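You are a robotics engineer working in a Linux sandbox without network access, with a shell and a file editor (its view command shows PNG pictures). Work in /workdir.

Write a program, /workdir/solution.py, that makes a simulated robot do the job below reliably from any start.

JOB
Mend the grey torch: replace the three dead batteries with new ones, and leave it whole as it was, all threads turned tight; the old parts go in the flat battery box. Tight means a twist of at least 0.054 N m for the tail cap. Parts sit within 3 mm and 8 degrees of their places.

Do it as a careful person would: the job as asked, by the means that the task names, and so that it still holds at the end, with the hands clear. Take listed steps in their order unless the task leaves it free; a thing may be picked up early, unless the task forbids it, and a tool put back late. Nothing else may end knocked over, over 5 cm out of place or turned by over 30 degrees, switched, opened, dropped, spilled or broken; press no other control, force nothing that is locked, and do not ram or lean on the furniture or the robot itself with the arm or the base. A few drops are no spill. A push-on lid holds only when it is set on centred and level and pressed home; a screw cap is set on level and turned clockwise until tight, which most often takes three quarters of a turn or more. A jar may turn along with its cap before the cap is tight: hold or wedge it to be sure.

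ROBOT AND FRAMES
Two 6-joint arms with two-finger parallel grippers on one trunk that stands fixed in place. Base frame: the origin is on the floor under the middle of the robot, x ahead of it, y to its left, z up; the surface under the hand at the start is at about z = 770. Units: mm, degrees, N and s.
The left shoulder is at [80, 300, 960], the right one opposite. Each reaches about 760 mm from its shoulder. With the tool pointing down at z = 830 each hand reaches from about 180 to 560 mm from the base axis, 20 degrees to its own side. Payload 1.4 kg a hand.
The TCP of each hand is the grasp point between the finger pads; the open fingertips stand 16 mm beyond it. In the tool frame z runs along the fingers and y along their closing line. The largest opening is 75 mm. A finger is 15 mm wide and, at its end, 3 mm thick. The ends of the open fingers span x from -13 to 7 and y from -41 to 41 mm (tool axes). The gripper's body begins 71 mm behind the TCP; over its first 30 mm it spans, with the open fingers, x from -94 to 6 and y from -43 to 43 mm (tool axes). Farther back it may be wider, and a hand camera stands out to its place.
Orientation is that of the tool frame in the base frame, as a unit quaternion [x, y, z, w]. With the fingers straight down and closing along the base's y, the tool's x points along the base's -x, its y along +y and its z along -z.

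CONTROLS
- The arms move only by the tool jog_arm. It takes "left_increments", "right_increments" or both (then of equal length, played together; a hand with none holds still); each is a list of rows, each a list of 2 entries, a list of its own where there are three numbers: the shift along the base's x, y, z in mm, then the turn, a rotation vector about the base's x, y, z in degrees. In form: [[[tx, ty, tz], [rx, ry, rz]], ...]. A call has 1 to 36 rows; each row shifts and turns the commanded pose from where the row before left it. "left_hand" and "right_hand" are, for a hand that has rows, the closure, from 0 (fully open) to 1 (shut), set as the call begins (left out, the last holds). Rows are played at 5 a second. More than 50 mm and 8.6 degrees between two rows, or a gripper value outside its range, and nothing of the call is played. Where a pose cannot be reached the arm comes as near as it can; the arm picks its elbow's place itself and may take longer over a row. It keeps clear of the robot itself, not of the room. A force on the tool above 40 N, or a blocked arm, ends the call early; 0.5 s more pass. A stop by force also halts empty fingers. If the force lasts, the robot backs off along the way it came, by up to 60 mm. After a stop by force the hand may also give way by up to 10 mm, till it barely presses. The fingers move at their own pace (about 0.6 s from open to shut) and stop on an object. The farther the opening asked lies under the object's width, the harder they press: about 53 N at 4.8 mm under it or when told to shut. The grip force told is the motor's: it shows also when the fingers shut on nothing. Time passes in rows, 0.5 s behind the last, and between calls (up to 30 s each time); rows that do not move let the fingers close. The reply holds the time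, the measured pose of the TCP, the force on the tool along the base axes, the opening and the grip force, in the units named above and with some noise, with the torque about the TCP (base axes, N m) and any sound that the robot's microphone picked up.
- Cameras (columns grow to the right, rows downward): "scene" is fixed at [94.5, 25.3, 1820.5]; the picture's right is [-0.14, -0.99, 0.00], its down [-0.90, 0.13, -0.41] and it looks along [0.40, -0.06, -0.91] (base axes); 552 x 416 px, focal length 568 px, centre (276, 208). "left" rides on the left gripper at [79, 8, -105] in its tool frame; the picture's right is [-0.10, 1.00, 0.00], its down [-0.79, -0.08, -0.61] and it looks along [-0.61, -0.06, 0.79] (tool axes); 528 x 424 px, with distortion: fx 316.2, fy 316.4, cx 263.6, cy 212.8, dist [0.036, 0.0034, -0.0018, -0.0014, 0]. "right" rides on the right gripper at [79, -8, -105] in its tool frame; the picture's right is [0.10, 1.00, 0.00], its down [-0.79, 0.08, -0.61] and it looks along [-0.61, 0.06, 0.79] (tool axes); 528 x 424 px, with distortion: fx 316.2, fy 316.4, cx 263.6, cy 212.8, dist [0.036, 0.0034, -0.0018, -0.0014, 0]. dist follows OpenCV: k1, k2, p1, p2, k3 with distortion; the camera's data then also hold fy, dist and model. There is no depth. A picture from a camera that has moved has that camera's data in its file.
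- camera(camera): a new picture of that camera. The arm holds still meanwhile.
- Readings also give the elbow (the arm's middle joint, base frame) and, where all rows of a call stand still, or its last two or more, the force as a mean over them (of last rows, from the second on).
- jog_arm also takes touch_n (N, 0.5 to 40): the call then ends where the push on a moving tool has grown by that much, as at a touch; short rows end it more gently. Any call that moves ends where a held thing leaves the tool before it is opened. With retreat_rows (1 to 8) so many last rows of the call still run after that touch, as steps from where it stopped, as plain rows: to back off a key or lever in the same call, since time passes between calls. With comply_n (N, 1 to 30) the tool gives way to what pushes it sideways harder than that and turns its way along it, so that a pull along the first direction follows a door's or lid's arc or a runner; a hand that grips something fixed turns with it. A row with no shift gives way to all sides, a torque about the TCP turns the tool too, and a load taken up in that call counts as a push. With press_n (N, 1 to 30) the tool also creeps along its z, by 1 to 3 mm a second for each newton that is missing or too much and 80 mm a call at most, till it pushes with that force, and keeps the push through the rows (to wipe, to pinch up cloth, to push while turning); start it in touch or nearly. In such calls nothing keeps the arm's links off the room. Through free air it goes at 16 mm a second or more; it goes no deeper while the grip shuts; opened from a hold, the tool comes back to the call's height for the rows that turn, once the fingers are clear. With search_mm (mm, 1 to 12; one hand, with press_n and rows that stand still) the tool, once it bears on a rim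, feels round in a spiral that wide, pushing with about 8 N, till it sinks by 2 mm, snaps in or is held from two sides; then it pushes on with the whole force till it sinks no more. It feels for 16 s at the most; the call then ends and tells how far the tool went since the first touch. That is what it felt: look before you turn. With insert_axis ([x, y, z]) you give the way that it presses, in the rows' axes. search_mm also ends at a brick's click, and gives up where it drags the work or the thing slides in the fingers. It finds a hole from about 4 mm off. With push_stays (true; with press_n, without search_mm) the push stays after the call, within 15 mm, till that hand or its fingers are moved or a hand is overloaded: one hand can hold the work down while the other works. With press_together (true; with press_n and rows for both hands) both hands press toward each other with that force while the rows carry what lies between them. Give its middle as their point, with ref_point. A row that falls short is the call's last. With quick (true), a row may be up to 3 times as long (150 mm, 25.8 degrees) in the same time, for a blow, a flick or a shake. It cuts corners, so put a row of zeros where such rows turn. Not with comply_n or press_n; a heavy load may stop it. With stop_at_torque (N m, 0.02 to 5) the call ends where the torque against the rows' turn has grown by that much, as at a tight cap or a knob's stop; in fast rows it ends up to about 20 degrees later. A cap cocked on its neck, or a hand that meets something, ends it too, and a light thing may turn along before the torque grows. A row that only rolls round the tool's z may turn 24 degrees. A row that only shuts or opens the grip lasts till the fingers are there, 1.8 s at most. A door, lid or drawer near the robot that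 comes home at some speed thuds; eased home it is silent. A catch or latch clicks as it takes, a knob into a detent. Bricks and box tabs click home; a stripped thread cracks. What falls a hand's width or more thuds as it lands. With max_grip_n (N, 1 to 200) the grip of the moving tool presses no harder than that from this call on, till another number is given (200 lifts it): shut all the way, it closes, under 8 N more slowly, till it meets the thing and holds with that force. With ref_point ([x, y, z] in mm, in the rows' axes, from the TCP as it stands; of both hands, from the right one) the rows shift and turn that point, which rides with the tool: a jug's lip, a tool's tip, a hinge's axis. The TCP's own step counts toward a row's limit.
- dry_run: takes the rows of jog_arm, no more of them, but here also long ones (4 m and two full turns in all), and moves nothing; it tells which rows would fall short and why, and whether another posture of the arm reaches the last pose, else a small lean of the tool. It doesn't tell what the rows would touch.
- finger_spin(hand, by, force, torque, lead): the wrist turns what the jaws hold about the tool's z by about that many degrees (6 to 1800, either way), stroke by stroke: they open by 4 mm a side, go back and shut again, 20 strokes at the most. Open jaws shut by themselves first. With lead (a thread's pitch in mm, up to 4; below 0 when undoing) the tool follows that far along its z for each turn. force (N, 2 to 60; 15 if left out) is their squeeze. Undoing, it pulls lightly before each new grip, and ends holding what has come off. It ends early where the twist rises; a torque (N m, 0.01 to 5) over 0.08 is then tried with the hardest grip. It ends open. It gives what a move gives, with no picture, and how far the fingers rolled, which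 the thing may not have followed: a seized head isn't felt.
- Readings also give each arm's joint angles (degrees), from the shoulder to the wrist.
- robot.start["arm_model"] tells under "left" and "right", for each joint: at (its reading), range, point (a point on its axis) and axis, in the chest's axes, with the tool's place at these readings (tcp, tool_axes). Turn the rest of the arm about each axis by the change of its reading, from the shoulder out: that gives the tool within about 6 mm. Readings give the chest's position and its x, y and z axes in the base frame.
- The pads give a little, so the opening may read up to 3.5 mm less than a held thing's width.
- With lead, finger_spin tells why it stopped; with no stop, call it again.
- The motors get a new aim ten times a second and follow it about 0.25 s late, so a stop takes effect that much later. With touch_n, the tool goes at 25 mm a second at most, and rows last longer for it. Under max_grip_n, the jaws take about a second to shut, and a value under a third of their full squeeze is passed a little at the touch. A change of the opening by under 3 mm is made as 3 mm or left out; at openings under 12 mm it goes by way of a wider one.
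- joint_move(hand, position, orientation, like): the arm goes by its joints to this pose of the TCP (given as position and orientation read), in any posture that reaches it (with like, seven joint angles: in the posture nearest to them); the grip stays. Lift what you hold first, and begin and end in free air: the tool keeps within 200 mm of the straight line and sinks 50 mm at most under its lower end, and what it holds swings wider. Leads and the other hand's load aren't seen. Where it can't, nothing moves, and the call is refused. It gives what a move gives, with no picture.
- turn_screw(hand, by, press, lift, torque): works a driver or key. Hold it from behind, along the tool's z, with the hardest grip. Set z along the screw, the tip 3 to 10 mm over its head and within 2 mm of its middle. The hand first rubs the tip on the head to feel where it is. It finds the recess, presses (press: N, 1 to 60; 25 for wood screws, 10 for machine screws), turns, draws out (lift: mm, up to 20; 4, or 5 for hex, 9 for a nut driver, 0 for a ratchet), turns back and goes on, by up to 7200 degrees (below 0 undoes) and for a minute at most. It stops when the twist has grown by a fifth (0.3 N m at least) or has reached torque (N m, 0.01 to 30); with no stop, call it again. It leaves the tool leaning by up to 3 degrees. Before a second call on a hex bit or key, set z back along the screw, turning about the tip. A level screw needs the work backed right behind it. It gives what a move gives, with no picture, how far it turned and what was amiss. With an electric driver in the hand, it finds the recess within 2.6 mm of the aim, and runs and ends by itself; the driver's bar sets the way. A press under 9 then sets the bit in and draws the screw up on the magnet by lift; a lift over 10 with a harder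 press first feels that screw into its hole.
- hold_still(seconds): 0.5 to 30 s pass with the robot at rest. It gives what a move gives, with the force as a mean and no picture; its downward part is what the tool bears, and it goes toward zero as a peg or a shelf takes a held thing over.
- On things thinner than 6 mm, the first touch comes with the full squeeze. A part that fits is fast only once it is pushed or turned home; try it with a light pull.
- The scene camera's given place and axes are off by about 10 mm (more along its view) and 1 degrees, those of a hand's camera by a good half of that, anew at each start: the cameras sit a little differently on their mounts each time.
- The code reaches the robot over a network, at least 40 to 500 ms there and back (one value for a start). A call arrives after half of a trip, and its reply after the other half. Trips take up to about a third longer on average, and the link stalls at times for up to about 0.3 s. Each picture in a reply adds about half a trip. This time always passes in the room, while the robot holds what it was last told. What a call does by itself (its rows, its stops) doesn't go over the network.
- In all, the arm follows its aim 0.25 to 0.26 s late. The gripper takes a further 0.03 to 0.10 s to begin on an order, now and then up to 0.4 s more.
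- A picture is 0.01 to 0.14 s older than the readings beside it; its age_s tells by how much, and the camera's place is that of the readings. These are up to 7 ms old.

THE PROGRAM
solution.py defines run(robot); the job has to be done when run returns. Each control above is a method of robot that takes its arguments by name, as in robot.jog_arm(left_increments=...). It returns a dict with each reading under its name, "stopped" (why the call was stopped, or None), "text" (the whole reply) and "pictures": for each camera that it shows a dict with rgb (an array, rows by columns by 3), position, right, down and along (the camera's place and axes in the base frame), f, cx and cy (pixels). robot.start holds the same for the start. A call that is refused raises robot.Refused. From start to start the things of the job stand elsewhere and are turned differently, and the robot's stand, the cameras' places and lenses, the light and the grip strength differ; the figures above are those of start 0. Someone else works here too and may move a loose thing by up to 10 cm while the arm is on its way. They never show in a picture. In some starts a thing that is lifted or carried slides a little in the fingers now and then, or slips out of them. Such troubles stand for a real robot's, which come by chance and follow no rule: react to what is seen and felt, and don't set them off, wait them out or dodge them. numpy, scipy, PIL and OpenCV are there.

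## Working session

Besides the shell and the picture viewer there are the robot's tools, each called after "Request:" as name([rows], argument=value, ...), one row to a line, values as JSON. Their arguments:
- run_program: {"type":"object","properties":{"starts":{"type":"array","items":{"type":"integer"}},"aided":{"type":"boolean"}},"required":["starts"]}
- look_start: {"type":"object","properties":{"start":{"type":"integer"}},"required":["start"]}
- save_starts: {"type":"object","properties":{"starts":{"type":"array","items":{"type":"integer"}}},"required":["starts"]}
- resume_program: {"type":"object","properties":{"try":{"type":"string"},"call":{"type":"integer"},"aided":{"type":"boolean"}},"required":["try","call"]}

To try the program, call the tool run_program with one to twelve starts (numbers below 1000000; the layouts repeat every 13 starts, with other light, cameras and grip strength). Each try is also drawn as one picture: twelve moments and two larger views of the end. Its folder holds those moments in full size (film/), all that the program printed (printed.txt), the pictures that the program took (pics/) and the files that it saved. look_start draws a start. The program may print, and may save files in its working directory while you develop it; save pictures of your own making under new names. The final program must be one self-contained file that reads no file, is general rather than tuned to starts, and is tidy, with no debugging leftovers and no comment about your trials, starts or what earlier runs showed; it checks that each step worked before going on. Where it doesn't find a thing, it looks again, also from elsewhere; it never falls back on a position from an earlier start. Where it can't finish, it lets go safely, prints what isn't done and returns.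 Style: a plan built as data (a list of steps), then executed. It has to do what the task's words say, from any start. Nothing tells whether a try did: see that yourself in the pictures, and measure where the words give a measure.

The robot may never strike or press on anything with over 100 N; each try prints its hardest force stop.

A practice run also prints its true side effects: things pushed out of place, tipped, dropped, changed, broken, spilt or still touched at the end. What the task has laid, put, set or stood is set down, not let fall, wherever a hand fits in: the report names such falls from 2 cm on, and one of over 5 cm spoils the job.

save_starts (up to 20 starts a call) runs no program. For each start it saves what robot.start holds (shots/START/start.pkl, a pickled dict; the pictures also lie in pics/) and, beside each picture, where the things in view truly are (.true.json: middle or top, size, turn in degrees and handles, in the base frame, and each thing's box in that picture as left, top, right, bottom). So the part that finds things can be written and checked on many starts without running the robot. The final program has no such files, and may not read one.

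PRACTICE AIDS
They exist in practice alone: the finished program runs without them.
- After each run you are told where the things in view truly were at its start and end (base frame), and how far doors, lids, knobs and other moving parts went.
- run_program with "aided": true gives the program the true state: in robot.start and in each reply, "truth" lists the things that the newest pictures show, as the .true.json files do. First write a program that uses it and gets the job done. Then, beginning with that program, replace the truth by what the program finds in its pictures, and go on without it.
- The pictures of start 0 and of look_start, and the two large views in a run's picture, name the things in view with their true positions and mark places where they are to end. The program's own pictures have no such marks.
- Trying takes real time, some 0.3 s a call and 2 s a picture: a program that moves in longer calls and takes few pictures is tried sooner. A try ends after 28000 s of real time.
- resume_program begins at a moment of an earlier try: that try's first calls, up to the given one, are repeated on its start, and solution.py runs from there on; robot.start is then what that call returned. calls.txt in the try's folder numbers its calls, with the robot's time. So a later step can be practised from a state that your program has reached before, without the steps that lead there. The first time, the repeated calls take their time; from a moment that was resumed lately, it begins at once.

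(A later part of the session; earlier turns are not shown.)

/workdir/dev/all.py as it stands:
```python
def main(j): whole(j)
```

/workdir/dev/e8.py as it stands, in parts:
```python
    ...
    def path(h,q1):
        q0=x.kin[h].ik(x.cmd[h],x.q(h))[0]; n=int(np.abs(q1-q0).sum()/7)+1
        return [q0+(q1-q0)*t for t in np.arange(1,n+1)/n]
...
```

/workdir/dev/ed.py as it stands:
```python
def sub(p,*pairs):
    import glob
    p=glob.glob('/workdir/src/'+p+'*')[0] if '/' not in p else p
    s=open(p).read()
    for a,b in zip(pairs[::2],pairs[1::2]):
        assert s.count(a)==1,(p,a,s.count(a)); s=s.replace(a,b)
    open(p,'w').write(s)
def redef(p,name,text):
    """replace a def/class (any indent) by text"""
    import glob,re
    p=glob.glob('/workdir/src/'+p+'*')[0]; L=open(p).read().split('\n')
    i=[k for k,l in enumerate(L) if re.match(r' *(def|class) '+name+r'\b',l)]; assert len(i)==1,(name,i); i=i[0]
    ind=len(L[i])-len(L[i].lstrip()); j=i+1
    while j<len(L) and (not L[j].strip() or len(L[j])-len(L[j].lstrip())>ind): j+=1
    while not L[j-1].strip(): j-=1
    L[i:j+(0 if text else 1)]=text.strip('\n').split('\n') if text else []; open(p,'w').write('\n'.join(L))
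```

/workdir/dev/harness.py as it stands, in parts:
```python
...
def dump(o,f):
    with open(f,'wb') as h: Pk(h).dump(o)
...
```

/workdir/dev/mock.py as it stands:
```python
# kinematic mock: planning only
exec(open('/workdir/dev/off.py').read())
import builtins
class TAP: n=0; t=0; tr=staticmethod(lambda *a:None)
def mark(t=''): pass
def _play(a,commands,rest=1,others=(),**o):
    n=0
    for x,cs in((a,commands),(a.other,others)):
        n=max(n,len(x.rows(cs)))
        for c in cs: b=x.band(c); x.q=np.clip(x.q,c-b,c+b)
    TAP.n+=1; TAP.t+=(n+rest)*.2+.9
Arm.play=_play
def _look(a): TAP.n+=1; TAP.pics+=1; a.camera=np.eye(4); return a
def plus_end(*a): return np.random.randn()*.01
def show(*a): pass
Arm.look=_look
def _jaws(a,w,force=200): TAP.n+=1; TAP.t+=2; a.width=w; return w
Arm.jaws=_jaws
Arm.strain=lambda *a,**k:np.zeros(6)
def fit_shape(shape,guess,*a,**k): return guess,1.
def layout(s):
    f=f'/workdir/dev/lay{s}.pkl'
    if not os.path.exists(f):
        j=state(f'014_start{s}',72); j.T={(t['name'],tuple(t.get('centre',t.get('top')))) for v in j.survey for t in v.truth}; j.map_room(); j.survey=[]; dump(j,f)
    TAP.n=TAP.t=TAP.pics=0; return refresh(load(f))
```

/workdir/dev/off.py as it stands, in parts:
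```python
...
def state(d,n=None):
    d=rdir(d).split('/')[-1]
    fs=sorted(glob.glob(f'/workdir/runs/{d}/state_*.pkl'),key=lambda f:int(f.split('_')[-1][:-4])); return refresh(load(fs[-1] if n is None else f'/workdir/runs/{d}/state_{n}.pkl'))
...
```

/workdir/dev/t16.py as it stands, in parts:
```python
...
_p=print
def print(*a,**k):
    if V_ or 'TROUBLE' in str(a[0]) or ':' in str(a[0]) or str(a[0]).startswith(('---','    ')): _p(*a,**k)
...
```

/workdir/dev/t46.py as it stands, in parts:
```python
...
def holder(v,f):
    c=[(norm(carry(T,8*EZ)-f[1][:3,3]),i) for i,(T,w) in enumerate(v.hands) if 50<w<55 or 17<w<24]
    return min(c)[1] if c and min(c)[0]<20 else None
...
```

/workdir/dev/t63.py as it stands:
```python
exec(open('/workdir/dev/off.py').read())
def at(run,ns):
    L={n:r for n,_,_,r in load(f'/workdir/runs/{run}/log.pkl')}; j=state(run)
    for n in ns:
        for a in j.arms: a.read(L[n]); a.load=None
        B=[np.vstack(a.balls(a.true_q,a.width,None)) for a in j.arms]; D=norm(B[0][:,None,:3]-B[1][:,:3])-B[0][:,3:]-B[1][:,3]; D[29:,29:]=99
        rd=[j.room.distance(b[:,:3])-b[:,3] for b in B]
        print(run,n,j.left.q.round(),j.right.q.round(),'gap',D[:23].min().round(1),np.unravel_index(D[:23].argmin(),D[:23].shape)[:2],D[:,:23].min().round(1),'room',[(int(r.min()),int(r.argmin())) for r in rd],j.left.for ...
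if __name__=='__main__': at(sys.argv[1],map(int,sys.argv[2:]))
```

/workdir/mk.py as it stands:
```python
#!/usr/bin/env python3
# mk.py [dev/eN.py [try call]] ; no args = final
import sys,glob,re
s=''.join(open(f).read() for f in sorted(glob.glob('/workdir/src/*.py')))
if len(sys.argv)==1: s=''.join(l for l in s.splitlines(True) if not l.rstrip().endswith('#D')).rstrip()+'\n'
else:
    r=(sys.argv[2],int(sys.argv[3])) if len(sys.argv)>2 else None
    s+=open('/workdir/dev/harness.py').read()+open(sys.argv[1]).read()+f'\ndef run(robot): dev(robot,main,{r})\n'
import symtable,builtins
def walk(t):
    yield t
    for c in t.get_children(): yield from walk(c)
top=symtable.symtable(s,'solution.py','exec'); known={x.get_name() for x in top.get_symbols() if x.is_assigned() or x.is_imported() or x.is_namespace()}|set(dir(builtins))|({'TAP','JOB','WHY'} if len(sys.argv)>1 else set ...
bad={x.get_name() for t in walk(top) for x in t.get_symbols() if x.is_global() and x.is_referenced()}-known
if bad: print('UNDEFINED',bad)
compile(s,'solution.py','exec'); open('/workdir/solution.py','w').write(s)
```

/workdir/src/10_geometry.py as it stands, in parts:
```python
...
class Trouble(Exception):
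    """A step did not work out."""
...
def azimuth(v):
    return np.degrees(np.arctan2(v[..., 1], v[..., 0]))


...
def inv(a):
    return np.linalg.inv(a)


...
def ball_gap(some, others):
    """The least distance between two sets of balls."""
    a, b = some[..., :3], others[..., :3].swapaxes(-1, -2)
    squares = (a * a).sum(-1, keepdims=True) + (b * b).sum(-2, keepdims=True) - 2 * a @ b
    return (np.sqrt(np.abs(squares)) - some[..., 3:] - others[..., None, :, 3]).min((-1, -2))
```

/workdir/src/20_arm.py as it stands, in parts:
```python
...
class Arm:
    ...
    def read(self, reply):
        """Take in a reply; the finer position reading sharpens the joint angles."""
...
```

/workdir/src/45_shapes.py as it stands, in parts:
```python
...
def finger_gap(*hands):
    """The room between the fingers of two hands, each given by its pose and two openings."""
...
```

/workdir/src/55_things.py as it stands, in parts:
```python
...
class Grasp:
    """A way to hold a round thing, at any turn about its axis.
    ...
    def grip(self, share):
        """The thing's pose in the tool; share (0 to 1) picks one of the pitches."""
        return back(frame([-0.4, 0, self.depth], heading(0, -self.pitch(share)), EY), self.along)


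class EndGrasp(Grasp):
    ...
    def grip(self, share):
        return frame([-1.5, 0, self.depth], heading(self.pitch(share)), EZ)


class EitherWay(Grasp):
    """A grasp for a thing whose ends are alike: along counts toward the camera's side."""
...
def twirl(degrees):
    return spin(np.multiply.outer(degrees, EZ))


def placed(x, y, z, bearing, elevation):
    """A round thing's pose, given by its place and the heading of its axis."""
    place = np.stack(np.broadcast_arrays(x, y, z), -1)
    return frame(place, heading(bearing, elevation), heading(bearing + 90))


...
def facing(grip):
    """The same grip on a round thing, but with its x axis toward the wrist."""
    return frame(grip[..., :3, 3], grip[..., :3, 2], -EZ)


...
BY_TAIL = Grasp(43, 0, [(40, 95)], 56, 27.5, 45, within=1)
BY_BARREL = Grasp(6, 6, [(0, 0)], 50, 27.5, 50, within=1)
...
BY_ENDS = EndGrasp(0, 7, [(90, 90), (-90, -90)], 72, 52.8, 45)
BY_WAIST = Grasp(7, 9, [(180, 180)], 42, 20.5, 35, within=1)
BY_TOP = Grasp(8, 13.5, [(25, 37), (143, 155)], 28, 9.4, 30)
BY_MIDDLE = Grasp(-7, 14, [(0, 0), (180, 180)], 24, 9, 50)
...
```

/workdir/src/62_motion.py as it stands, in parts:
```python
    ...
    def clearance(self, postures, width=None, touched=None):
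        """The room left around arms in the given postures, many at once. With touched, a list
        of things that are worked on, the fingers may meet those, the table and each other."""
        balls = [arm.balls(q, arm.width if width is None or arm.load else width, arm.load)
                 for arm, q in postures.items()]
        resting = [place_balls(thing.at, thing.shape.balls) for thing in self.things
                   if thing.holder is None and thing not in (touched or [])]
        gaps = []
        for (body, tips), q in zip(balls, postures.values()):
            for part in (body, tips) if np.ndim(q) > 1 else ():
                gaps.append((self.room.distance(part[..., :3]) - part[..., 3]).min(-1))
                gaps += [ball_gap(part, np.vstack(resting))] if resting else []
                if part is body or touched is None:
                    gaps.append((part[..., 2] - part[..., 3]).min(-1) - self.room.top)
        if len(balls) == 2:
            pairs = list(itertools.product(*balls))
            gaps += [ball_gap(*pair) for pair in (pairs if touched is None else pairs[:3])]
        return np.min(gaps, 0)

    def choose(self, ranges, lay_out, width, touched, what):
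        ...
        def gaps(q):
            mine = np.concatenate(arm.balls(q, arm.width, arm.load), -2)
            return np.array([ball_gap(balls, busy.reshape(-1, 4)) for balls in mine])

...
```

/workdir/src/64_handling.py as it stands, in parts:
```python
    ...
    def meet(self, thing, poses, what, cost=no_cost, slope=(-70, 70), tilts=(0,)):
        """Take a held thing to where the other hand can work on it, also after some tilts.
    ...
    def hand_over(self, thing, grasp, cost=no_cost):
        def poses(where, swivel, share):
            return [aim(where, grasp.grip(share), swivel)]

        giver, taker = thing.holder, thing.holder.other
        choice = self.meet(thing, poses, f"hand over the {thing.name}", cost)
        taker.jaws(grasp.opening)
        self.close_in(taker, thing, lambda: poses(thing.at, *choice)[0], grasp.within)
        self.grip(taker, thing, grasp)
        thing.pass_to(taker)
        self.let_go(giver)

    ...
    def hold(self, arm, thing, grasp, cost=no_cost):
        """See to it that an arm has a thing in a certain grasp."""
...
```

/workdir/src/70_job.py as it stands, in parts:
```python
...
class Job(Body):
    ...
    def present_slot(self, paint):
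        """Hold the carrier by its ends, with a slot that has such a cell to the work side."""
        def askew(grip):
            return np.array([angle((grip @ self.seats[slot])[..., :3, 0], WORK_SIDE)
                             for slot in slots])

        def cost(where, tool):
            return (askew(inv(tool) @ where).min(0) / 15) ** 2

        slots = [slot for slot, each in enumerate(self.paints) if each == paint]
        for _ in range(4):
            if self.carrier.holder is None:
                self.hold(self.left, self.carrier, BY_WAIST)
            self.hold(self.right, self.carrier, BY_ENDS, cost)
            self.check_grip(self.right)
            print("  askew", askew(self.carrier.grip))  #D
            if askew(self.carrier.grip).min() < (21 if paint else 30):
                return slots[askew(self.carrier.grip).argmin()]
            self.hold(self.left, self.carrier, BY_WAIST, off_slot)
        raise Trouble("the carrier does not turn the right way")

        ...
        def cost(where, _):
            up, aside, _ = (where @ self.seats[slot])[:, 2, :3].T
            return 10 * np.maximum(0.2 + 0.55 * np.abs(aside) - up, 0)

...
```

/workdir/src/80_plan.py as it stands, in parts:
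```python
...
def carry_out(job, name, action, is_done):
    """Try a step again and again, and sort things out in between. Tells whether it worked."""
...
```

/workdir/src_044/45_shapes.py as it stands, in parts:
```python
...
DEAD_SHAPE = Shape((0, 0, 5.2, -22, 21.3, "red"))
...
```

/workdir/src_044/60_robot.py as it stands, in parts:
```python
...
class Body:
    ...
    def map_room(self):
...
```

```bash
cd /workdir
cat > dev/t65.py <<'EOF'
exec(open('/workdir/dev/off.py').read())
np.set_printoptions(linewidth=200,suppress=True)
A=np.arange(-180,180,15.)
print('     ',A.astype(int))
def table(name,g1,s1,g2,s2):
    giver=inv(facing(g1.grip(s1))); taker=twirl(A)@inv(facing(g2.grip(s2)))
    g=finger_gap((taker,g2.width,g2.opening),(giver,g1.width,min(75,g1.width+20)))
    print(name); print('     ',np.array2string(g.round().astype(int),formatter={'int':lambda v:'%4d'%v}))
for s in 0.,.9:
    for along,depth in (7,9),(4,9),(7,11),(0,9):
        W=Grasp(along,depth,[(180,180)],42,20.5,35)
        table(f'ends{s}->waist {along},{depth}',BY_ENDS,s,W,0.)
    table(f'waist->ends{s}',BY_WAIST,0.,BY_ENDS,s)
for s in 0.,.3,.6,.9:
    table(f'tail{s}->barrel',BY_TAIL,s,BY_BARREL,0.)
EOF
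./mk.py dev/all.py; python3 dev/t65.py
```

```text
      [-180 -165 -150 -135 -120 -105  -90  -75  -60  -45  -30  -15    0   15   30   45   60   75   90  105  120  135  150  165]
ends0.0->waist 7,9
      [   2    2    1    2    2    1    1   -3   -8  -12  -24  -25  -18  -25  -30  -19  -19  -18  -12   -8   -4    0    1    2]
ends0.0->waist 4,9
      [   2    2    3    4    4    2    3   -3   -6  -11  -23  -25  -20  -25  -30  -22  -20  -18  -12   -5   -3    2    3    2]
ends0.0->waist 7,11
      [   3    2    2    3    3    2    2   -2   -6  -10  -23  -25  -18  -24  -29  -20  -19  -18  -11   -6   -3    1    2    2]
ends0.0->waist 0,9
      [   2    4    6    5    4    2    4    1   -3  -11  -21  -26  -24  -25  -30  -26  -24  -18  -12   -2    1    3    5    5]
waist->ends0.0
      [   2    2    1    0   -4   -8  -11  -18  -19  -19  -29  -25  -18  -25  -23  -12   -8   -3    1    1    2    2    1    2]
ends0.9->waist 7,9
      [   2    2    1    0   -4   -8  -12  -18  -19  -19  -30  -25  -18  -25  -24  -12   -8   -3    1    1    2    2    1    2]
ends0.9->waist 4,9
      [   2    2    3    2   -3   -5  -12  -18  -20  -22  -30  -25  -20  -25  -23  -11   -6   -3    3    2    4    4    3    2]
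ends0.9->waist 7,11
      [   3    2    2    1   -3   -6  -11  -18  -19  -20  -29  -24  -18  -25  -23  -10   -6   -2    2    2    3    3    2    2]
ends0.9->waist 0,9
      [   2    5    5    3    1   -2  -12  -18  -24  -26  -30  -25  -24  -26  -21  -11   -3    1    4    2    4    5    6    4]
waist->ends0.9
      [   2    2    1    2    2    1    1   -3   -8  -12  -23  -25  -18  -25  -29  -19  -19  -18  -11   -8   -4    0    1    2]
tail0.0->barrel
      [  14   13   13   13   13   13   12   11   11   11   11   11   11   11   11   11   11   11   12   13   13   13   13   13]
tail0.3->barrel
      [  13   12   12   12   14   14   14   14   12   13   12   13   13   13   12   13   12   14   14   14   14   12   12   12]
tail0.6->barrel
      [  13   12   12   12   11   13   13   13   13   13   12   13   12   13   12   13   13   13   13   13   11   12   12   12]
tail0.9->barrel
      [  14   14   12   14   14   14   12   14   14   14   14   14   14   14   14   14   14   14   12   14   14   14   12   14]
```

```bash
cd /workdir && cat > /tmp/ed2.py <<'EOF'
import sys
sys.path.insert(0,'/workdir/dev')
from ed import *
sub('55','''BY_TOP = Grasp''','''FOR_TURNING = EitherWay(5, 9, [(0, 0), (180, 180)], 42, 20.5, 35, within=1)
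BY_TOP = Grasp''')
sub('70','''            self.hold(self.left, self.carrier, BY_WAIST, off_slot)
        raise Trouble("the carrier does not turn''','''            self.hold(self.left, self.carrier, FOR_TURNING, off_slot)
        raise Trouble("the carrier does not turn''')
sub('64','''        giver, taker = thing.holder, thing.holder.other
        choice = self.meet(thing, poses, f"hand over the {thing.name}", cost)
''','''        def cramped(where, tool):
            room = finger_gap((tool, grasp.width, grasp.opening),
                              (where @ inv(thing.grip), giver.width, giver.width + 20))
            return cost(where, tool) + np.maximum(3 - room, 0) ** 2 / 2

        giver, taker = thing.holder, thing.holder.other
        choice = self.meet(thing, poses, f"hand over the {thing.name}", cramped)
''')
EOF
python3 /tmp/ed2.py; ./mk.py dev/all.py
cat > dev/t65.py <<'EOF'
exec(open('/workdir/dev/off.py').read())
np.set_printoptions(linewidth=200,suppress=True)
A=np.arange(-180,180,15.)
print('     ',A.astype(int))
def table(name,g1,s1,g2,s2):
    giver=inv(facing(g1.grip(s1))); taker=twirl(A)@inv(facing(g2.grip(s2)))
    g=finger_gap((taker,g2.width,g2.opening),(giver,g1.width,min(75,g1.width+20)))
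    print(name); print('     ',np.array2string(g.round().astype(int),formatter={'int':lambda v:'%4d'%v}))
for s in 0.,.9: table('turn',BY_ENDS,0.,FOR_TURNING,s)
EOF
python3 dev/t65.py; cat src/60_robot.py; grep -h "would meet" -r runs/044*/log.txt runs/044*/calls.txt | cut -c1-200 | head
```

```text
      [-180 -165 -150 -135 -120 -105  -90  -75  -60  -45  -30  -15    0   15   30   45   60   75   90  105  120  135  150  165]
turn
      [   6    6    7    7    6    6    6    6   -2  -11  -21  -25  -23  -25  -30  -21  -21  -18   -9   -2    4    6    6    6]
turn
      [   6    6    7    7    6    6    6    6   -2  -11  -21  -25  -23  -25  -30  -21  -21  -18   -9   -2    4    6    6    6]
# ---------------------------------------------------------------- the robot as a whole

HOME = np.array([-4.0, 3, 108, 69, 90, -4])
# Joint angles, the same for either arm, from which the camera sees the middle of the table.
SURVEY = [[55, 5, 80, 75, 105, -5], [0, 10, 110, 55, 45, -95], [5, -20, 85, 65, 80, -60],
          [50, 15, 100, 40, 115, -95], [45, 0, 145, -25, 105, -105], [50, -5, 130, 10, 125, 15],
          [55, 15, 100, 35, 125, 45], [50, 5, 105, 35, 115, 70], [60, 10, 90, 60, 130, 35],
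          [55, 15, 90, 60, 125, 70], [40, 25, 70, 75, 100, 75], [0, 15, 75, 80, 50, 50],
          [5, 5, 135, -20, 45, 70], [0, 20, 80, 75, 55, 15]]
GAZE = frame([79, 0, -105], heading(180, 65), EX)           # a line of sight past the fingers
UNFIT = 100
FOUND = 0.3                                                # edges this strong show a thing


def shortfall(value, least, ample):
    """A cost that is nil for an ample value, and makes one under the least unfit."""
    lack = np.maximum(ample - value, 0) / (ample - least)
    return np.where(lack > 1, UNFIT + lack, 3 * lack ** 2)


def no_cost(*_):
    return 0


class Body:
    """Both arms, and the link to the robot."""

    def __init__(self, robot):
        self.robot = robot
        self.arms = [Arm(self.call, robot.start, side) for side in ("left", "right")]
        self.left, self.right = self.arms
        self.left.other, self.right.other = self.right, self.left
        self.survey, self.room = [], None
        self.things, self.missing = [], set()      # the loose things, and those to be sought
        self.random = np.random.default_rng(0)

    def call(self, name, **options):
        reply = getattr(self.robot, name)(**options)
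        if "left_position" in reply:
            for arm in self.arms:
                arm.read(reply)
        return reply

    def calibrate(self):
        """Find how the cameras sit on the hands and by how much the joints read wrong."""
        self.survey = []
        for arm in self.arms:
            arm.go(arm.forward(HOME))
            arm.go(frame([400, 320 * arm.sign, 1060], heading(0, -12), -EZ))
            views = []
            for width in (25, 75):
                arm.jaws(width)
                views.append(arm.look())
            arm.mount, misfit = fit_mount(arm, views)
            print(arm.side, "mount", gap(arm.mount, arm.read_mount), misfit)  #D
            arm.follow(arm.swing(HOME), 0)
            for q in SURVEY:
                arm.follow(arm.swing(q), 4)
                self.survey.append(arm.look())
            arm.follow(arm.swing(HOME))
        misfit = fit_offsets(self.arms, self.survey)
        print("offsets", self.left.offset, self.right.offset, misfit)  #D

    def map_room(self):
        patch = grid(range(330, 460, 6), range(-20, 200, 6), [TABLE_Z])
        for arm in self.arms:
            views = [view for view in self.survey if view.side == arm.side]
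            tones = consensus([view.values(view.tone, patch) for view in views])
            tones = tones[np.argsort(tones.sum(1))]
            arm.ground = np.median(tones[len(tones) // 6:len(tones) * 2 // 3], 0)
            for view in views:
                view.ground = arm.ground
        self.room = Room(self.survey)

  ! 221 jog_arm None ['left hand out of reach, approached as far as the arm can: row 1 (row 1: the arm would meet the other arm; short by 7.0 mm and 1.0 degrees)']
  ! 623 jog_arm None ['right hand out of reach, approached as far as the arm can: row 4 (row 4: the arm would meet the other arm; short by 7.0 mm and 0.0 degrees)', 'head pan, tilt: [-6.7, 59.0]']
```

```bash
cd /workdir && grep -l "would meet" runs/0*/log.txt; for f in $(grep -l "would meet" runs/044*/log.txt); do r=$(basename $(dirname $f)); n=$(grep "would meet" $f | head -1 | awk '{print $2}'); python3 dev/t63.py $r $((n-1)) $n; grep -B6 -A3 "would meet" $f | cut -c1-180; done
```

```text
runs/044_start17/log.txt
runs/044_start25/log.txt
044_start17 220 [  54.   28.   79.   70.   84. -101.] [24. 53. 70. 60. 34. -4.] gap 25.3 (np.int64(6), np.int64(2)) 25.3 room [(129, 13), (1, 6)] [ 3.8 -4.5  0.7] [-2.2  0.2 -0.2]
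044_start17 221 [  54.   28.   79.   70.   84. -101.] [24. 53. 70. 60. 34. -4.] gap 25.3 (np.int64(6), np.int64(2)) 25.3 room [(129, 13), (1, 6)] [ 4.5 -4.8  0.4] [-2.4 -1.4 -1.5]
  unsettled 205 [ 0.2   0.02 -0.4  -0.66  0.24 -0.06]
  measure 210 l tail cap [ 0.8 -2.4 -0.6  0.   0.   0. ] 0.78
== mark 210 t=478 set the tail cap aside 20:05 228 MB
  choose take out the carrier [ 388.5    -2.44  868.54 -154.25    4.97  -58.02    4.67    0.12] 1.92
  measure 215 r torch [-1.9  1.6  1.1 -0.4  1.2  1.1] 0.82
  measure 219 l torch [-0.  -1.3  0.6  0.4 -1.2 -1.8] 0.67
  ! 221 jog_arm None ['left hand out of reach, approached as far as the arm can: row 1 (row 1: the arm would meet the other arm; short by 7.0 mm and 1.0 degrees)']
take out the carrier: the left hand fell short
  TROUBLE 221 ['carry_out', 'take_out_carrier', 'close_in', 'settle', 'play']
  choose take out the carrier [327.24 130.21 929.42  20.65   4.02  89.06 -51.09   0.59] 2.72
044_start25 622 [18. 13. 97. 68. 89. 84.] [ 51.  40.  98.  52.  94. -42.] gap 17.1 (np.int64(21), np.int64(5)) 17.1 room [(97, 46), (55, 13)] [-3.5  1.  -1.6] [-1.5 -1.9 -0.6]
044_start25 623 [18. 13. 97. 68. 89. 84.] [ 51.  38.  95.  56.  94. -41.] gap 5.9 (np.int64(21), np.int64(5)) 5.9 room [(97, 46), (71, 46)] [-3.1  1.9 -1.4] [ 0.5 -1.1 -2.6]
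  ! 617 jog_arm None ['head pan, tilt: [-6.7, 59.0]']
  ! 618 jog_arm None ['head pan, tilt: [-6.7, 59.0]']
  ! 619 jog_arm None ['head pan, tilt: [-6.7, 59.0]']
  ! 620 jog_arm None ['head pan, tilt: [-6.7, 59.0]']
  ! 621 jog_arm None ['head pan, tilt: [-6.7, 59.0]']
  ! 622 jog_arm None ['head pan, tilt: [-6.7, 59.0]']
  ! 623 jog_arm None ['right hand out of reach, approached as far as the arm can: row 4 (row 4: the arm would meet the other arm; short by 7.0 mm and 0.0 degrees)', 'head pan, tilt
put in new cell 1: the right hand fell short
  TROUBLE 623 ['carry_out', 'seat_cell', 'hold', 'bring_near', 'put_down', 'set_down', 'back_off', 'follow', 'play']
  ! 624 jog_arm None ['head pan, tilt: [-6.7, 59.0]']
```

```bash
cd /workdir && cat > /tmp/ed3.py <<'EOF'
import sys
sys.path.insert(0,'/workdir/dev')
from ed import *
sub('62','''            gaps += [ball_gap(*pair) for pair in (pairs if touched is None else pairs[:3])]
''','''            gaps += [ball_gap(*pair) for pair in (pairs if touched is None else pairs[:3])]
            gaps.append(ball_gap(*(body[..., :7, :] for body, _ in balls)) - FOREARMS_APART)
''')
sub('60','''UNFIT = 100
''','''FOREARMS_APART = 24                                        # the robot lets them come no nearer
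UNFIT = 100
''')
EOF
python3 /tmp/ed3.py; ./mk.py dev/all.py; cat dev/t16.py; cat dev/all.py; (time timeout 500 python3 dev/t16.py 0) 2>&1 | tail -30
```

```text
exec(open('/workdir/dev/mock.py').read())
def _grip(s,a,t,g): a.jaws(g.width); t.grasp=g
Body.grip=_grip
Job.sunk=lambda *a:20
Job.stands_proud=lambda *a:np.zeros(2)
Job.measure_both=lambda s,*a:[a.look() for a in s.arms]
TAP.rel=TAP.tr
def _free(s,f):
    for _ in f: s.relax()
    if f[0]==0: return False
    s.left.go(back(s.left.at,40)); return True
Job.comes_free=_free
def _tight(s):
    for p in s.strokes(-1): s.left.follow(p); s.let_go(s.left); return 500
Job.turn_tight=_tight
Room.find_box=lambda *a:True
_p=print
def print(*a,**k):
    if V_ or 'TROUBLE' in str(a[0]) or ':' in str(a[0]) or str(a[0]).startswith(('---','    ')): _p(*a,**k)
V_=os.environ.get('V')
for s in map(int,sys.argv[1:]):
    j=layout(s); j.torch.shape=TORCH_SHAPE; j.cap.shape=CAP_SHAPE; [setattr(d,'shape',DEAD_SHAPE) for d in j.dead]; t=time.time(); j.torch_place=j.torch.place=pose(np.array([p for n,p in j.T if n=='torch'][0])-[3,0,2.5]); j.things=[j.torch]+j.fresh; print('---',s,j.room.edge)
    j.room.box[:2,3]=np.array([p for n,p in j.T if n=='flat battery box'][0][:2])-[3,0]
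    for c,p in zip(j.fresh,sorted([p for n,p in j.T if n=='new white battery'],key=lambda p:p[1])): c.place=pose(np.array(p)-[3,0,2.5]); c.shape=RACKED_SHAPE
    for st in make_plan(j)[2:]:
        if not carry_out(j,*st): _p('FAILED'); break
        if st[0]=='take out the carrier': j.carrier.sighted=j.carrier.grip=j.carrier.grip@twirl(s*60+30)
        print(st[0],round(TAP.t))
    _p(round(time.time()-t,1),round(TAP.t),TAP.n,TAP.pics,'torch off',gap(j.torch.at,j.torch_place)[:3].round())
def main(j): whole(j)
--- 0 324.0
Traceback (most recent call last):
  File "/workdir/dev/t16.py", line 26, in <module>
    if not carry_out(j,*st): _p('FAILED'); break
           ~~~~~~~~~^^^^^^^
  File "<string>", line 2349, in carry_out
  File "<string>", line 1982, in take_out_carrier
  File "<string>", line 1696, in check_grip
  File "<string>", line 1564, in measure
  File "<string>", line 940, in fit_turn
  File "<string>", line 940, in <genexpr>
  File "<string>", line 903, in stripes
AttributeError: 'Arm' object has no attribute 'values'

real	0m3.833s
user	0m3.933s
sys	0m0.100s
```

```bash
cd /workdir && cat dev/mock.py; cat dev/harness.py
```

```text
# kinematic mock: planning only
exec(open('/workdir/dev/off.py').read())
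import builtins
class TAP: n=0; t=0; tr=staticmethod(lambda *a:None)
def mark(t=''): pass
def _play(a,commands,rest=1,others=(),**o):
    n=0
    for x,cs in((a,commands),(a.other,others)):
        n=max(n,len(x.rows(cs)))
        for c in cs: b=x.band(c); x.q=np.clip(x.q,c-b,c+b)
    TAP.n+=1; TAP.t+=(n+rest)*.2+.9
Arm.play=_play
def _look(a): TAP.n+=1; TAP.pics+=1; a.camera=np.eye(4); return a
def plus_end(*a): return np.random.randn()*.01
def show(*a): pass
Arm.look=_look
def _jaws(a,w,force=200): TAP.n+=1; TAP.t+=2; a.width=w; return w
Arm.jaws=_jaws
Arm.strain=lambda *a,**k:np.zeros(6)
def fit_shape(shape,guess,*a,**k): return guess,1.
def layout(s):
    f=f'/workdir/dev/lay{s}.pkl'
    if not os.path.exists(f):
        j=state(f'014_start{s}',72); j.T={(t['name'],tuple(t.get('centre',t.get('top')))) for v in j.survey for t in v.truth}; j.map_room(); j.survey=[]; dump(j,f)
    TAP.n=TAP.t=TAP.pics=0; return refresh(load(f))
# ---- development harness
import pickle,time,os,traceback
np.set_printoptions(precision=2,suppress=True,linewidth=200)
class Tap:
    def __init__(s,robot,n=0): s.rb=robot; s.start=robot.start; s.n=n; s.log=[]; s.things=robot.start.get('truth',[]); s.truth={t['name']:t for t in s.things}; s.t=0
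    def __getattr__(s,name):
        def f(**kw):
            r=getattr(s.rb,name)(**kw); s.n+=1; s.t=r.get('time',s.t)
            if r.get('truth'): s.things=r['truth']; s.truth.update({t['name']:t for t in s.things})
            extra=[l for l in r['text'].split('\n') if not l.startswith(('time','left_','right_','chest','taken','left joints allow','right joints allow','head pan','stops so far'))]
            if r['stopped'] or extra: print('  !',s.n,name,r['stopped'],[e[:150] for e in extra])
            s.log.append((s.n,name,kw,{k:v for k,v in r.items() if k not in('pictures','truth')})); return r
        return f
    def tr(s,*names):
        for t in s.things:
            if t['name'] in names: print('    T',t['name'],t.get('centre',t.get('top')),'yaw',t.get('yaw'),'tilt',t.get('tilt'),t.get('foot_top_z',''),t.get('now',''))
    def rel(s,name):
        T={t['name']:t for t in s.things}
        try: print('    T rel',name,(np.subtract(T[name]['centre'],T['torch']['centre'])@frame([0,0,0],-np.array(T['grey torch zoom head']['axis']),EZ)[:3,:3]).round(1))
        except KeyError: pass
    def phase(s,where): return true_phase(s.things,where)
def true_phase(things,where):
    c=[t['centre'] for t in things if t['name']=='battery carrier']
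    if not c: return None
    v=[(np.subtract(t['centre'],c[0]),t['name']) for t in things if 'centre' in t]
    v=[x@where[:3,:3] for x,n in v if n.endswith('battery') and norm(x)<8.3 or n.endswith('contact spring') and norm(x)<30]
    return round(float(np.degrees(np.angle(np.exp(3j*np.radians(azimuth(np.array(v)))).sum()))/3)) if v else None
def _vget(v): return {k:x for k,x in v.__dict__.items() if k not in('colour','tone','grey','free')}|{'_free':np.packbits(v.free>0)}
def _vset(v,d):
    if isinstance(d.get('hands'),dict): d['hands']=list(d['hands'].values())
    v.loads=[]; v.__dict__.update(d); v.free=np.unpackbits(v.__dict__.pop('_free')).reshape(v.rgb.shape[:2])
View.__getstate__,View.__setstate__=_vget,_vset
import types,copyreg
class Pk(pickle.Pickler):
    def persistent_id(s,o):
        if isinstance(o,Tap): return 'TAP'
        if isinstance(o,(Grasp,Shape)):
            for k,x in list(globals().items()):
                if x is o and k.isupper(): return k
        if isinstance(o,(type,types.FunctionType)) and globals().get(o.__name__) is o and o.__module__==Tap.__module__: return o.__name__
class Up(pickle.Unpickler):
    def persistent_load(s,p): return globals().get(p)
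def dump(o,f):
    with open(f,'wb') as h: Pk(h).dump(o)
def load(f): return Up(open(f,'rb')).load()
VIEWS={}; _look=Arm.look
def look(a,*p,**k):
    v=_look(a,*p,**k); v.n=TAP.n; v.truth=TAP.things; v.tag='/'.join(f.name for f in traceback.extract_stack()[-5:-1]); VIEWS[v.n]=v; flush(7); return v
def flush(keep):
    with open('views.pkl','ab') as h:
        while len(VIEWS)>keep: n=min(VIEWS); Pk(h).dump({n:VIEWS.pop(n)})
Arm.look=look
_fit=fit_shape
def fit_shape(shape,guess,spread,views,about=None):
    r=_fit(shape,guess,spread,views,about)
    views[-1].__dict__.setdefault('fits',[]).append((shape,guess,*r)); return r
def explain(s,lay_out,v,width,touched):
    c,ms=lay_out(*np.array([v],float).T); print('    cost',np.round(c,2),np.round(v,1))
    for m in ms:
        q={a:a.inverse(t) for a,t in m.items()}
        print('     ',[(a.side,x[0].round(),a.margin(x)[0].round()) for a,x in q.items()],'room',s.clearance(q,width,touched).round(1))
def mark(tag=''):
    import resource
    if JOB.things: JOB.survey=[]
    if tag!='end': JOB.last_step=tag
    dump(JOB,f'state_{TAP.n}.pkl'); print(f'== mark {TAP.n} t={TAP.t:.0f} {tag}',time.strftime('%H:%M'),resource.getrusage(0).ru_maxrss//1024,'MB')
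def whole(j,until=None):
    plan=make_plan(j); names=[p[0] for p in plan]; last=getattr(j,'last_step',None)
    for st in plan[names.index(last)+1 if last in names else 0:]:
        if not carry_out(j,*st): print('FAILED',st[0]); return
        if st[0]==until or os.path.exists('/workdir/STOP'): return
def refresh(J):
    C=globals().get('Job',Body); fresh=C.__new__(C); J.__class__=C
    class R0: start=pickle.load(open('/workdir/shots/1/start.pkl','rb'))
    fresh.__init__(R0)
    for o,f in zip([J]+J.arms,[fresh]+fresh.arms):
        o.__dict__.pop('band',0)
        for k,x in f.__dict__.items(): o.__dict__.setdefault(k,x)
    for k,x in J.__dict__.items():
        for t in (x if isinstance(x,list) else [x]):
            if isinstance(t,Thing):
                if hasattr(t,'taker'): t.taker=getattr(J,t.taker.side)
                t.__dict__.setdefault('sighted',t.grip)
                for kk,xx in fresh.cap.__dict__.items(): t.__dict__.setdefault(kk,xx)
    for a in J.arms: a.twists[:,:3,:3]=np.cross(np.eye(3),a.axes[:,None]); a.twists[:,:3,3]=np.cross(a.pivots,a.axes)
    J.carrier.shape=carrier_shape(J.paints)
    J.left.other,J.right.other=J.right,J.left; return J
def dev(robot,main,resume):
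    global TAP,JOB
    TAP=Tap(robot,resume[1] if resume else 0); import sys; out=sys.stdout; sys.stdout=open('log.txt','w',buffering=1)
    if resume: JOB=refresh(load(f'/workdir/runs/{resume[0]}/state_{resume[1]}.pkl'))
    else: JOB=globals().get('Job',Body)(TAP)
    try: main(JOB)
    except Exception: print(traceback.format_exc()); print(traceback.format_exc()[-200:],file=out)
    finally: mark('end'); flush(0); dump(TAP.log,'log.pkl'); sys.stdout=out
def show(a,tag=''): print(tag,'#',TAP.n,a.side,a.at[:3,3],'q',a.q.round(1),'F',a.force,'M',a.moment,'w',a.width)
ASLANT=BY_NEAR_END; Block=Tub
```

```bash
cd /workdir && sed -i 's/^def plus_end(\*a)/def fit_turn(*a): return 0,0,np.zeros(3)\ndef plus_end(*a)/' dev/mock.py && nproc && (for s in "0 1 2" "3 4 5" "6 7 9" "10 11"; do (timeout 550 python3 dev/t16.py $s > /tmp/m_${s%% *}.txt 2>&1 &) ; done; sleep 5; while pgrep -f t16.py >/dev/null; do sleep 3; [ $SECONDS -gt 400 ] && break; done; cat /tmp/m_*.txt | cut -c1-200 | tail -60)
```

```text
2
```

```bash
cd /workdir; ps aux | grep t16 | head; cat /tmp/m_*.txt | cut -c1-200 | tail -40
```

```text
agent    22052  0.0  0.0   4320  2636 ?        S    00:07   0:00 grep t16
      [('right', array([  4.,  76.,  18., 101.,  56., 128.]), np.float64(-15.0))] room [29.9]
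box dead cell 1: there is no room or reach to reach into the box
  TROUBLE 617 ['carry_out', 'box_cell', 'choose']
    cost [109.31] [-2.8 35.  40.3]
      [('right', array([  4.,  76.,  19., 100.,  56., 128.]), np.float64(-15.0))] room [29.9]
box dead cell 1: there is no room or reach to reach into the box
  TROUBLE 619 ['carry_out', 'box_cell', 'choose']
    cost [109.31] [-2.8 35.  40.4]
      [('right', array([  4.,  76.,  18., 101.,  56., 128.]), np.float64(-15.0))] room [29.9]
box dead cell 1: there is no room or reach to reach into the box
  TROUBLE 621 ['carry_out', 'box_cell', 'choose']
FAILED
66.0 1091 621 192 torch off [-56. 201.  27.]
--- 9 176.0
    cost [107.6] [-3.8 35.  30.8]
      [('right', array([-24.,  59.,  49.,  84.,  62., 119.]), np.float64(-1.0))] room [28.9]
box dead cell 1: there is no room or reach to reach into the box
  TROUBLE 613 ['carry_out', 'box_cell', 'choose']
    cost [107.6] [-3.7 35.  30.8]
      [('right', array([-24.,  59.,  49.,  84.,  62., 119.]), np.float64(-1.0))] room [29.]
box dead cell 1: there is no room or reach to reach into the box
  TROUBLE 615 ['carry_out', 'box_cell', 'choose']
    cost [107.6] [-3.7 35.  30.9]
      [('right', array([-24.,  60.,  49.,  85.,  62., 119.]), np.float64(-1.0))] room [29.]
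box dead cell 1: there is no room or reach to reach into the box
  TROUBLE 617 ['carry_out', 'box_cell', 'choose']
    cost [105.43] [-19.4  14.6   4.6]
      [('right', array([-13.,  53.,  56.,  78.,  89., 147.]), np.float64(-28.0))] room [19.]
box dead cell 1: there is no room or reach to reach into the box
  TROUBLE 619 ['carry_out', 'box_cell', 'choose']
    cost [107.6] [-3.7 35.  30.9]
      [('right', array([-24.,  60.,  49.,  85.,  62., 119.]), np.float64(-1.0))] room [28.9]
box dead cell 1: there is no room or reach to reach into the box
  TROUBLE 621 ['carry_out', 'box_cell', 'choose']
    cost [107.6] [-3.7 35.  30.8]
      [('right', array([-24.,  60.,  49.,  85.,  62., 119.]), np.float64(-1.0))] room [29.]
box dead cell 1: there is no room or reach to reach into the box
  TROUBLE 623 ['carry_out', 'box_cell', 'choose']
FAILED
49.8 1095 623 192 torch off [-150.  211.   13.]
```

```bash
cd /workdir; grep -hv "^    \|TROUBLE" /tmp/m_*.txt | uniq | cut -c1-120; grep -n "def find_box" -A22 src/50_room.py
```

```text
--- 0 324.0
box dead cell 1: there is no room or reach to reach into the box
FAILED
66.8 1101 625 192 torch off [ 19. 276.  21.]
--- 1 228.0
box dead cell 1: there is no room or reach to reach into the box
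FAILED
71.3 1090 627 192 torch off [-32. 167.   9.]
--- 2 176.0
box dead cell 1: there is no room or reach to reach into the box
FAILED
45.2 1082 624 192 torch off [-78. 140.  33.]
--- 10 284.0
box dead cell 1: there is no room or reach to reach into the box
FAILED
68.6 1081 620 192 torch off [ 58. 125.   6.]
--- 11 176.0
box dead cell 1: there is no room or reach to reach into the box
FAILED
68.9 1058 621 192 torch off [ 50. 186.  47.]
--- 3 228.0
box dead cell 1: there is no room or reach to reach into the box
FAILED
61.4 1061 620 192 torch off [ -3. 113.  92.]
--- 4 228.0
box dead cell 3: there is no room or reach to reach into the box
FAILED
70.6 1154 664 208 torch off [-78. 377.  13.]
--- 5 280.0
box dead cell 1: there is no room or reach to reach into the box
FAILED
45.7 1095 627 192 torch off [99. 22. 13.]
--- 6 228.0
box dead cell 1: there is no room or reach to reach into the box
FAILED
60.7 1081 622 192 torch off [-137.  329.    5.]
--- 7 176.0
box dead cell 1: there is no room or reach to reach into the box
FAILED
66.0 1091 621 192 torch off [-56. 201.  27.]
--- 9 176.0
box dead cell 1: there is no room or reach to reach into the box
FAILED
49.8 1095 623 192 torch off [-150.  211.   13.]
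127:    def find_box(self, views):
128-        """The walls that face the cameras make the box seem nearer, until its edges are fitted."""
129-        [(where, match)] = sightings(views, reddish, BOX, self.top + BOX[2])
130-        views = [view for view in views if np.isfinite(view.values(view.tone, where[None, :3, 3])).all()]
131-        if match < 0.4 or not views:
132-            return False
133-        views = views[::len(views) // 8 + 1]
134-        away = np.mean([unit(where[:3, 3] - view.camera[:3, 3]) for view in views], 0) * (1 - EZ)
135-        guess = frame(where[:3, 3] + 20 * away, EZ, where[:3, 0] * np.sign(where[0, 1]))
136-        self.box, strength = fit_shape(BOX_SHAPE, guess, [7, 7, 1, 0, 0, 5], views)
137-        print("box", where[:3, 3], match, self.box[:3, 3], strength)  #D
138-        return True
139-
140-    def distance(self, points):
141-        """How far points are from everything but the table top."""
142-        beside = sample(self.clutter, ((points - MAP[0, 0]) / MAP_STEP)[..., 1::-1])
143-        above = points[..., 2] - self.top - CLUTTER_HEIGHT
144-        gaps = [np.where(beside > 0, np.hypot(beside, np.maximum(above, 0)), above),
145-                box_distance(self.card, CARD, points),
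146-                box_distance(pose([0, 0, 850]), [270, 900, 130], points)]
147-        gaps += [box_distance(back(where, size[2] / 2), size, points)
148-                 for where, size in ((self.stand, STAND), (self.box, BOX)) if where is not None]
149-        return np.min(gaps, 0)
```

```bash
cd /workdir && rm dev/lay*.pkl && cat > dev/t66.py <<'EOF'
src=open('/workdir/dev/t16.py').read()
exec(src[:src.index('for s in map')])
for s in map(int,sys.argv[1:]):
    j=layout(s); j.things=[]; _p('---',s,j.room.box[:3,3].round(),azimuth(j.room.box[:3,1]).round(),[p for n,p in j.T if n=='flat battery box'])
    for c,b in zip(j.dead,BERTHS):
        c.shape=DEAD_SHAPE; c.place=placed(400,0,772,90,0); j.things=[c]
        carry_out(j,'box',partial(j.box_cell,c,b),None)
EOF
V=1 timeout 500 python3 dev/t66.py 0 1 2 3 4 5 6 7 9 10 11 2>&1 | grep -e '^---' -e 'into the box' -e Error -e 'box:' | cut -c1-150
```

```text
TypeError: 'NoneType' object is not subscriptable
```

```bash
cd /workdir && cat > /tmp/a.py <<'EOF'
exec(open('/workdir/dev/off.py').read())
for s in [0,1,2,3,4,5,6,7,9,10,11]:
    j=state(f'014_start{s}',72); j.T={(t['name'],tuple(t.get('centre',t.get('top')))) for v in j.survey for t in v.truth}; j.map_room(); j.survey=[]; dump(j,f'/workdir/dev/lay{s}.pkl')
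    print(s,j.room.box is not None and j.room.box[:3,3].round(),[p for n,p in j.T if n=='flat battery box'][:1],flush=True)
EOF
timeout 500 python3 /tmp/a.py; sed -n 60,126p src/50_room.py
```

```text
stand [504.  124.  789.5] 0.7184167038782832
box [ 644.  -340.   809.5] 0.4587245878698365 [ 656.27 -354.    806.19] 0.2526127643562114
0 [ 656. -354.  806.] [(659.0, -355.0, 773.0)]
stand [420.  248.  789.5] 0.7758303587294423
box [ 544.  -192.   809.5] 0.5143223455295344 [ 554.25 -198.01  804.86] 0.41985402518239495
1 [ 554. -198.  805.] [(557.0, -197.0, 791.0)]
stand [340.  252.  789.5] 0.6111278973547015
box [ 492.  -172.   809.5] 0.6439992955449648 [ 496.65 -175.62  807.98] 0.504153962654747
2 [ 497. -176.  808.] [(498.0, -178.0, 791.0)]
stand [400.  308.  789.5] 0.7084301893237834
box [ 544.  -124.   809.5] 0.5449070327622785 [ 552.62 -124.85  807.04] 0.4063012458137601
3 [ 553. -125.  807.] [(556.0, -125.0, 773.0)]
stand [420.  168.  789.5] 0.7731075805448268
box [ 524.  -296.   809.5] 0.620071128039839 [ 528.64 -302.97  807.79] 0.5408754836499652
4 [ 529. -303.  808.] [(533.0, -304.0, 773.0)]
stand [436.   84.  789.5] 0.7746984843343372
box [ 580.  -332.   809.5] 0.4971049737189732 [ 593.78 -340.74  806.68] 0.3028925087450285
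5 [ 594. -341.  807.] [(597.0, -340.0, 773.0)]
stand [412.  240.  789.5] 0.7944388523736293
box [ 552.  -172.   809.5] 0.5412554444897189 [ 567.24 -182.03  804.36] 0.27293974178201463
6 [ 567. -182.  804.] [(573.0, -182.0, 791.0)]
stand [380.  284.  789.5] 0.7226483782248437
box [ 508.  -104.   809.5] 0.6192884754382494 [ 513.75 -106.46  807.57] 0.40427937044184403
7 [ 514. -106.  808.] [(520.0, -107.0, 791.0)]
stand [364.   76.  789.5] 0.8014237489648054
box [ 500.  -340.   809.5] 0.5501463049276785 [ 504.96 -351.24  807.56] 0.3197300091464143
9 [ 505. -351.  808.] [(509.0, -355.0, 773.0)]
stand [452.  220.  789.5] 0.6733026414750058
box [ 576.  -188.   809.5] 0.4775816097149697 [ 588.28 -193.14  804.89] 0.34730551046536373
10 [ 588. -193.  805.] [(586.0, -192.0, 773.0)]
stand [380.  272.  789.5] 0.7577120917249118
box [ 496.  -156.   809.5] 0.6096739647974214 [ 502.16 -159.17  808.75] 0.40204196892183314
11 [ 502. -159.  809.] [(505.0, -161.0, 791.0)]
    seen = np.nansum(seen, 0) / np.maximum(np.isfinite(seen).sum(0), min(len(views), 2.5))
    half = int(size[0] * 0.6 / MAP_STEP) + 4
    offsets = grid(*[np.arange(-half, half + 1) * MAP_STEP] * 2, [0]).reshape(2 * half + 1, -1, 3)
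    yaws, matches = np.arange(0, 180, 180 if size[0] == size[1] else 4), []
    for yaw in yaws:
        out = (np.abs(offsets @ turn(yaw * EZ))[..., :2] - np.divide(size[:2], 2)).max(-1)
        rim, around = (out < 0) & (out > -14), (out > 1) & (out < 13)
        matches.append(cv2.filter2D(seen, -1, rim / rim.sum() - around / around.sum()))
    match, yaws, found = np.max(matches, 0) * allowed, yaws[np.argmax(matches, 0)], []
    for _ in range(count):
        best = np.unravel_index(match.argmax(), match.shape)
        found.append((pose(MAP[best] + height * EZ, turn(yaws[best] * EZ)), match[best]))
        match[norm(MAP - MAP[best]) < 20] = 0
    return found


def box_distance(where, size, points):
    out = np.abs(carry(inv(where), points)) - np.divide(size, 2)
    return norm(np.maximum(out, 0)) + np.minimum(out.max(-1), 0)


def room_in_box(balls):
    """How far balls in the box's frame, lowered from above, keep from its heap and its walls."""
    heap = carry(np.array(HEAP), grid([0], [0], np.linspace(-19, 19, 9))).reshape(-1, 3)
    to_heap = norm(np.maximum(balls[..., None, :3] - heap, [-np.inf, -np.inf, 0])).min(-1) - 5.2
    to_walls = np.maximum(BOX_SHAPE.inset(balls[..., :3]), balls[..., 2])
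    return (to_heap - balls[..., 3]).min(-1), (to_walls - balls[..., 3]).min(-1)


class Room:
    """The table, and what stands on it besides the torch's parts and the cells."""

    def __init__(self, views):
        self.top = TABLE_Z - 2.5
        light, red, yellow = colour_map(views, self.top)
        bare = (light < 0.55) & (np.abs(red) < 0.17) & (np.abs(yellow) < 0.2)
        rows = opened(bare[:, 125:190].mean(1, keepdims=True) > 0.55, 13)
        self.edge = MAP[rows.argmax(), 0, 0]
        self.find_card((light > 0.85) & (np.abs(red) < 0.17) & (yellow < 0.08))
        self.stand = self.box = None
        self.find_stand(views)
        self.find_box(views)
        clutter = opened(~bare, 3) & (MAP[..., 0] > self.edge + 10)
        if self.stand is not None:
            clutter &= box_distance(self.stand, STAND, MAP + self.stand[2, 3] * EZ) > np.where(red > -0.17, 55, 0)
        self.clutter = MAP_STEP * cv2.distanceTransform(np.uint8(~clutter), cv2.DIST_L2, 5)

    def find_card(self, paper):
        paper = opened(paper & (MAP[..., 0] > self.edge + 150), 3)
        foot = MAP[paper.argmax(0), np.arange(paper.shape[1])][paper.any(0)]

        def on_line(choice):
            point, yaw = choice
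            return np.abs((foot - point) @ heading(yaw)) < 6

        line = max(itertools.product(foot[::4], range(-30, 31)), key=lambda c: on_line(c).sum())
        foot = foot[on_line(line)]
        foot = max((foot[np.abs(foot[:, 1] - y - 212) <= 212] for y in foot[:, 1]), key=len)
        corner = frame(foot[0] + self.top * EZ, EZ, foot[0] - foot[-1]) @ spin(-CARD_LEAN * EX)
        self.card = corner @ pose(CARD * [-0.49, 0.45, 0.47])

    def find_stand(self, views):
        [(where, match)] = sightings(views, wooden, STAND, self.top + STAND[2])
        print("stand", where[:3, 3], match)  #D
        self.stand = where if match > 0.5 else self.stand
        return match > 0.5
```

```bash
cd /workdir && V=1 timeout 500 python3 dev/t66.py 0 1 2 3 4 5 6 7 9 10 11 2>&1 | grep -e '^---' -e 'into the box' -e Error -e 'box:' | cut -c1-150
```

```text
--- 0 [ 656. -354.  806.] 15.0 [(659.0, -355.0, 773.0)]
  choose reach into the box [-8.6  -5.76 10.47] 4.63
  choose reach into the box [ -0.03 -13.76  50.  ] 10.06
  choose reach into the box [-17.68 -23.11  12.45] 2.26
--- 1 [ 554. -198.  805.] 21.0 [(557.0, -197.0, 791.0), (557.0, -197.0, 773.0)]
  choose reach into the box [-25.58   1.35 -11.25] 0.8
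  choose reach into the box [-22.73   8.67  21.37] 1.53
  choose reach into the box [-21.18  -5.15  11.15] 2.02
--- 2 [ 497. -176.  808.] 31.0 [(498.0, -178.0, 791.0), (498.0, -178.0, 773.0)]
  choose reach into the box [-26.12   3.24  -7.41] 0.52
  choose reach into the box [-25.29   8.17  17.67] 1.36
  choose reach into the box [-21.13  -3.48  11.03] 1.94
--- 3 [ 553. -125.  807.] 13.0 [(556.0, -125.0, 773.0), (556.0, -125.0, 791.0)]
box: there is no room or reach to pick up the dead cell
  choose reach into the box [-26.     3.24  -9.65] 0.72
box: there is no room or reach to pick up the dead cell
  choose reach into the box [-25.21   8.09  17.93] 1.59
  choose reach into the box [-20.46 -13.19  12.02] 2.04
--- 4 [ 529. -303.  808.] 14.0 [(533.0, -304.0, 773.0), (533.0, -304.0, 791.0)]
  choose reach into the box [-25.99   3.88  -9.14] 0.62
  choose reach into the box [-21.82  24.53   9.76] 2.68
  choose reach into the box [-21.04  -5.82  11.18] 2.0
--- 5 [ 594. -341.  807.] 2.0 [(597.0, -340.0, 773.0), (597.0, -340.0, 791.0)]
  choose reach into the box [-26.09   3.52 -10.14] 0.77
  choose reach into the box [-24.24   9.35  19.7 ] 1.57
box: there is no room or reach to pick up the dead cell
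  choose reach into the box [-20.55 -13.31  11.91] 2.06
--- 6 [ 567. -182.  804.] -12.0 [(573.0, -182.0, 791.0), (573.0, -182.0, 773.0)]
  choose reach into the box [-24.94   1.22 -12.41] 0.93
  choose reach into the box [-22.2    8.72  21.82] 1.5
  choose reach into the box [-21.18  -3.54  11.11] 2.14
--- 7 [ 514. -106.  808.] 15.0 [(520.0, -107.0, 791.0), (520.0, -107.0, 773.0)]
box: there is no room or reach to pick up the dead cell
  choose reach into the box [-25.92   3.28 -10.33] 0.74
box: there is no room or reach to pick up the dead cell
  choose reach into the box [-25.17   8.29  18.02] 1.75
  choose reach into the box [-20.44 -12.04  11.74] 1.98
--- 9 [ 505. -351.  808.] 1.0 [(509.0, -355.0, 773.0), (509.0, -355.0, 791.0)]
box: there is no room or reach to pick up the dead cell
box: there is no room or reach to pick up the dead cell
box: there is no room or reach to pick up the dead cell
box: there is no room or reach to pick up the dead cell
box: there is no room or reach to pick up the dead cell
box: there is no room or reach to pick up the dead cell
box: there is no room or reach to pick up the dead cell
box: there is no room or reach to pick up the dead cell
box: there is no room or reach to pick up the dead cell
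box: there is no room or reach to pick up the dead cell
box: there is no room or reach to pick up the dead cell
box: there is no room or reach to pick up the dead cell
box: there is no room or reach to pick up the dead cell
box: there is no room or reach to pick up the dead cell
box: there is no room or reach to pick up the dead cell
box: there is no room or reach to pick up the dead cell
box: there is no room or reach to pick up the dead cell
box: there is no room or reach to pick up the dead cell
--- 10 [ 588. -193.  805.] 10.0 [(586.0, -192.0, 773.0), (586.0, -192.0, 791.0)]
  choose reach into the box [-25.29   2.23 -11.16] 0.91
  choose reach into the box [-23.09   8.9   20.75] 1.65
  choose reach into the box [-20.79  -8.81  11.39] 2.04
--- 11 [ 502. -159.  809.] 5.0 [(505.0, -161.0, 791.0), (505.0, -161.0, 773.0)]
box: there is no room or reach to pick up the dead cell
  choose reach into the box [-26.52   3.78  -7.24] 0.59
box: there is no room or reach to pick up the dead cell
  choose reach into the box [-25.99   8.29  17.18] 1.67
  choose reach into the box [-20.73  -8.71  11.54] 2.05
```

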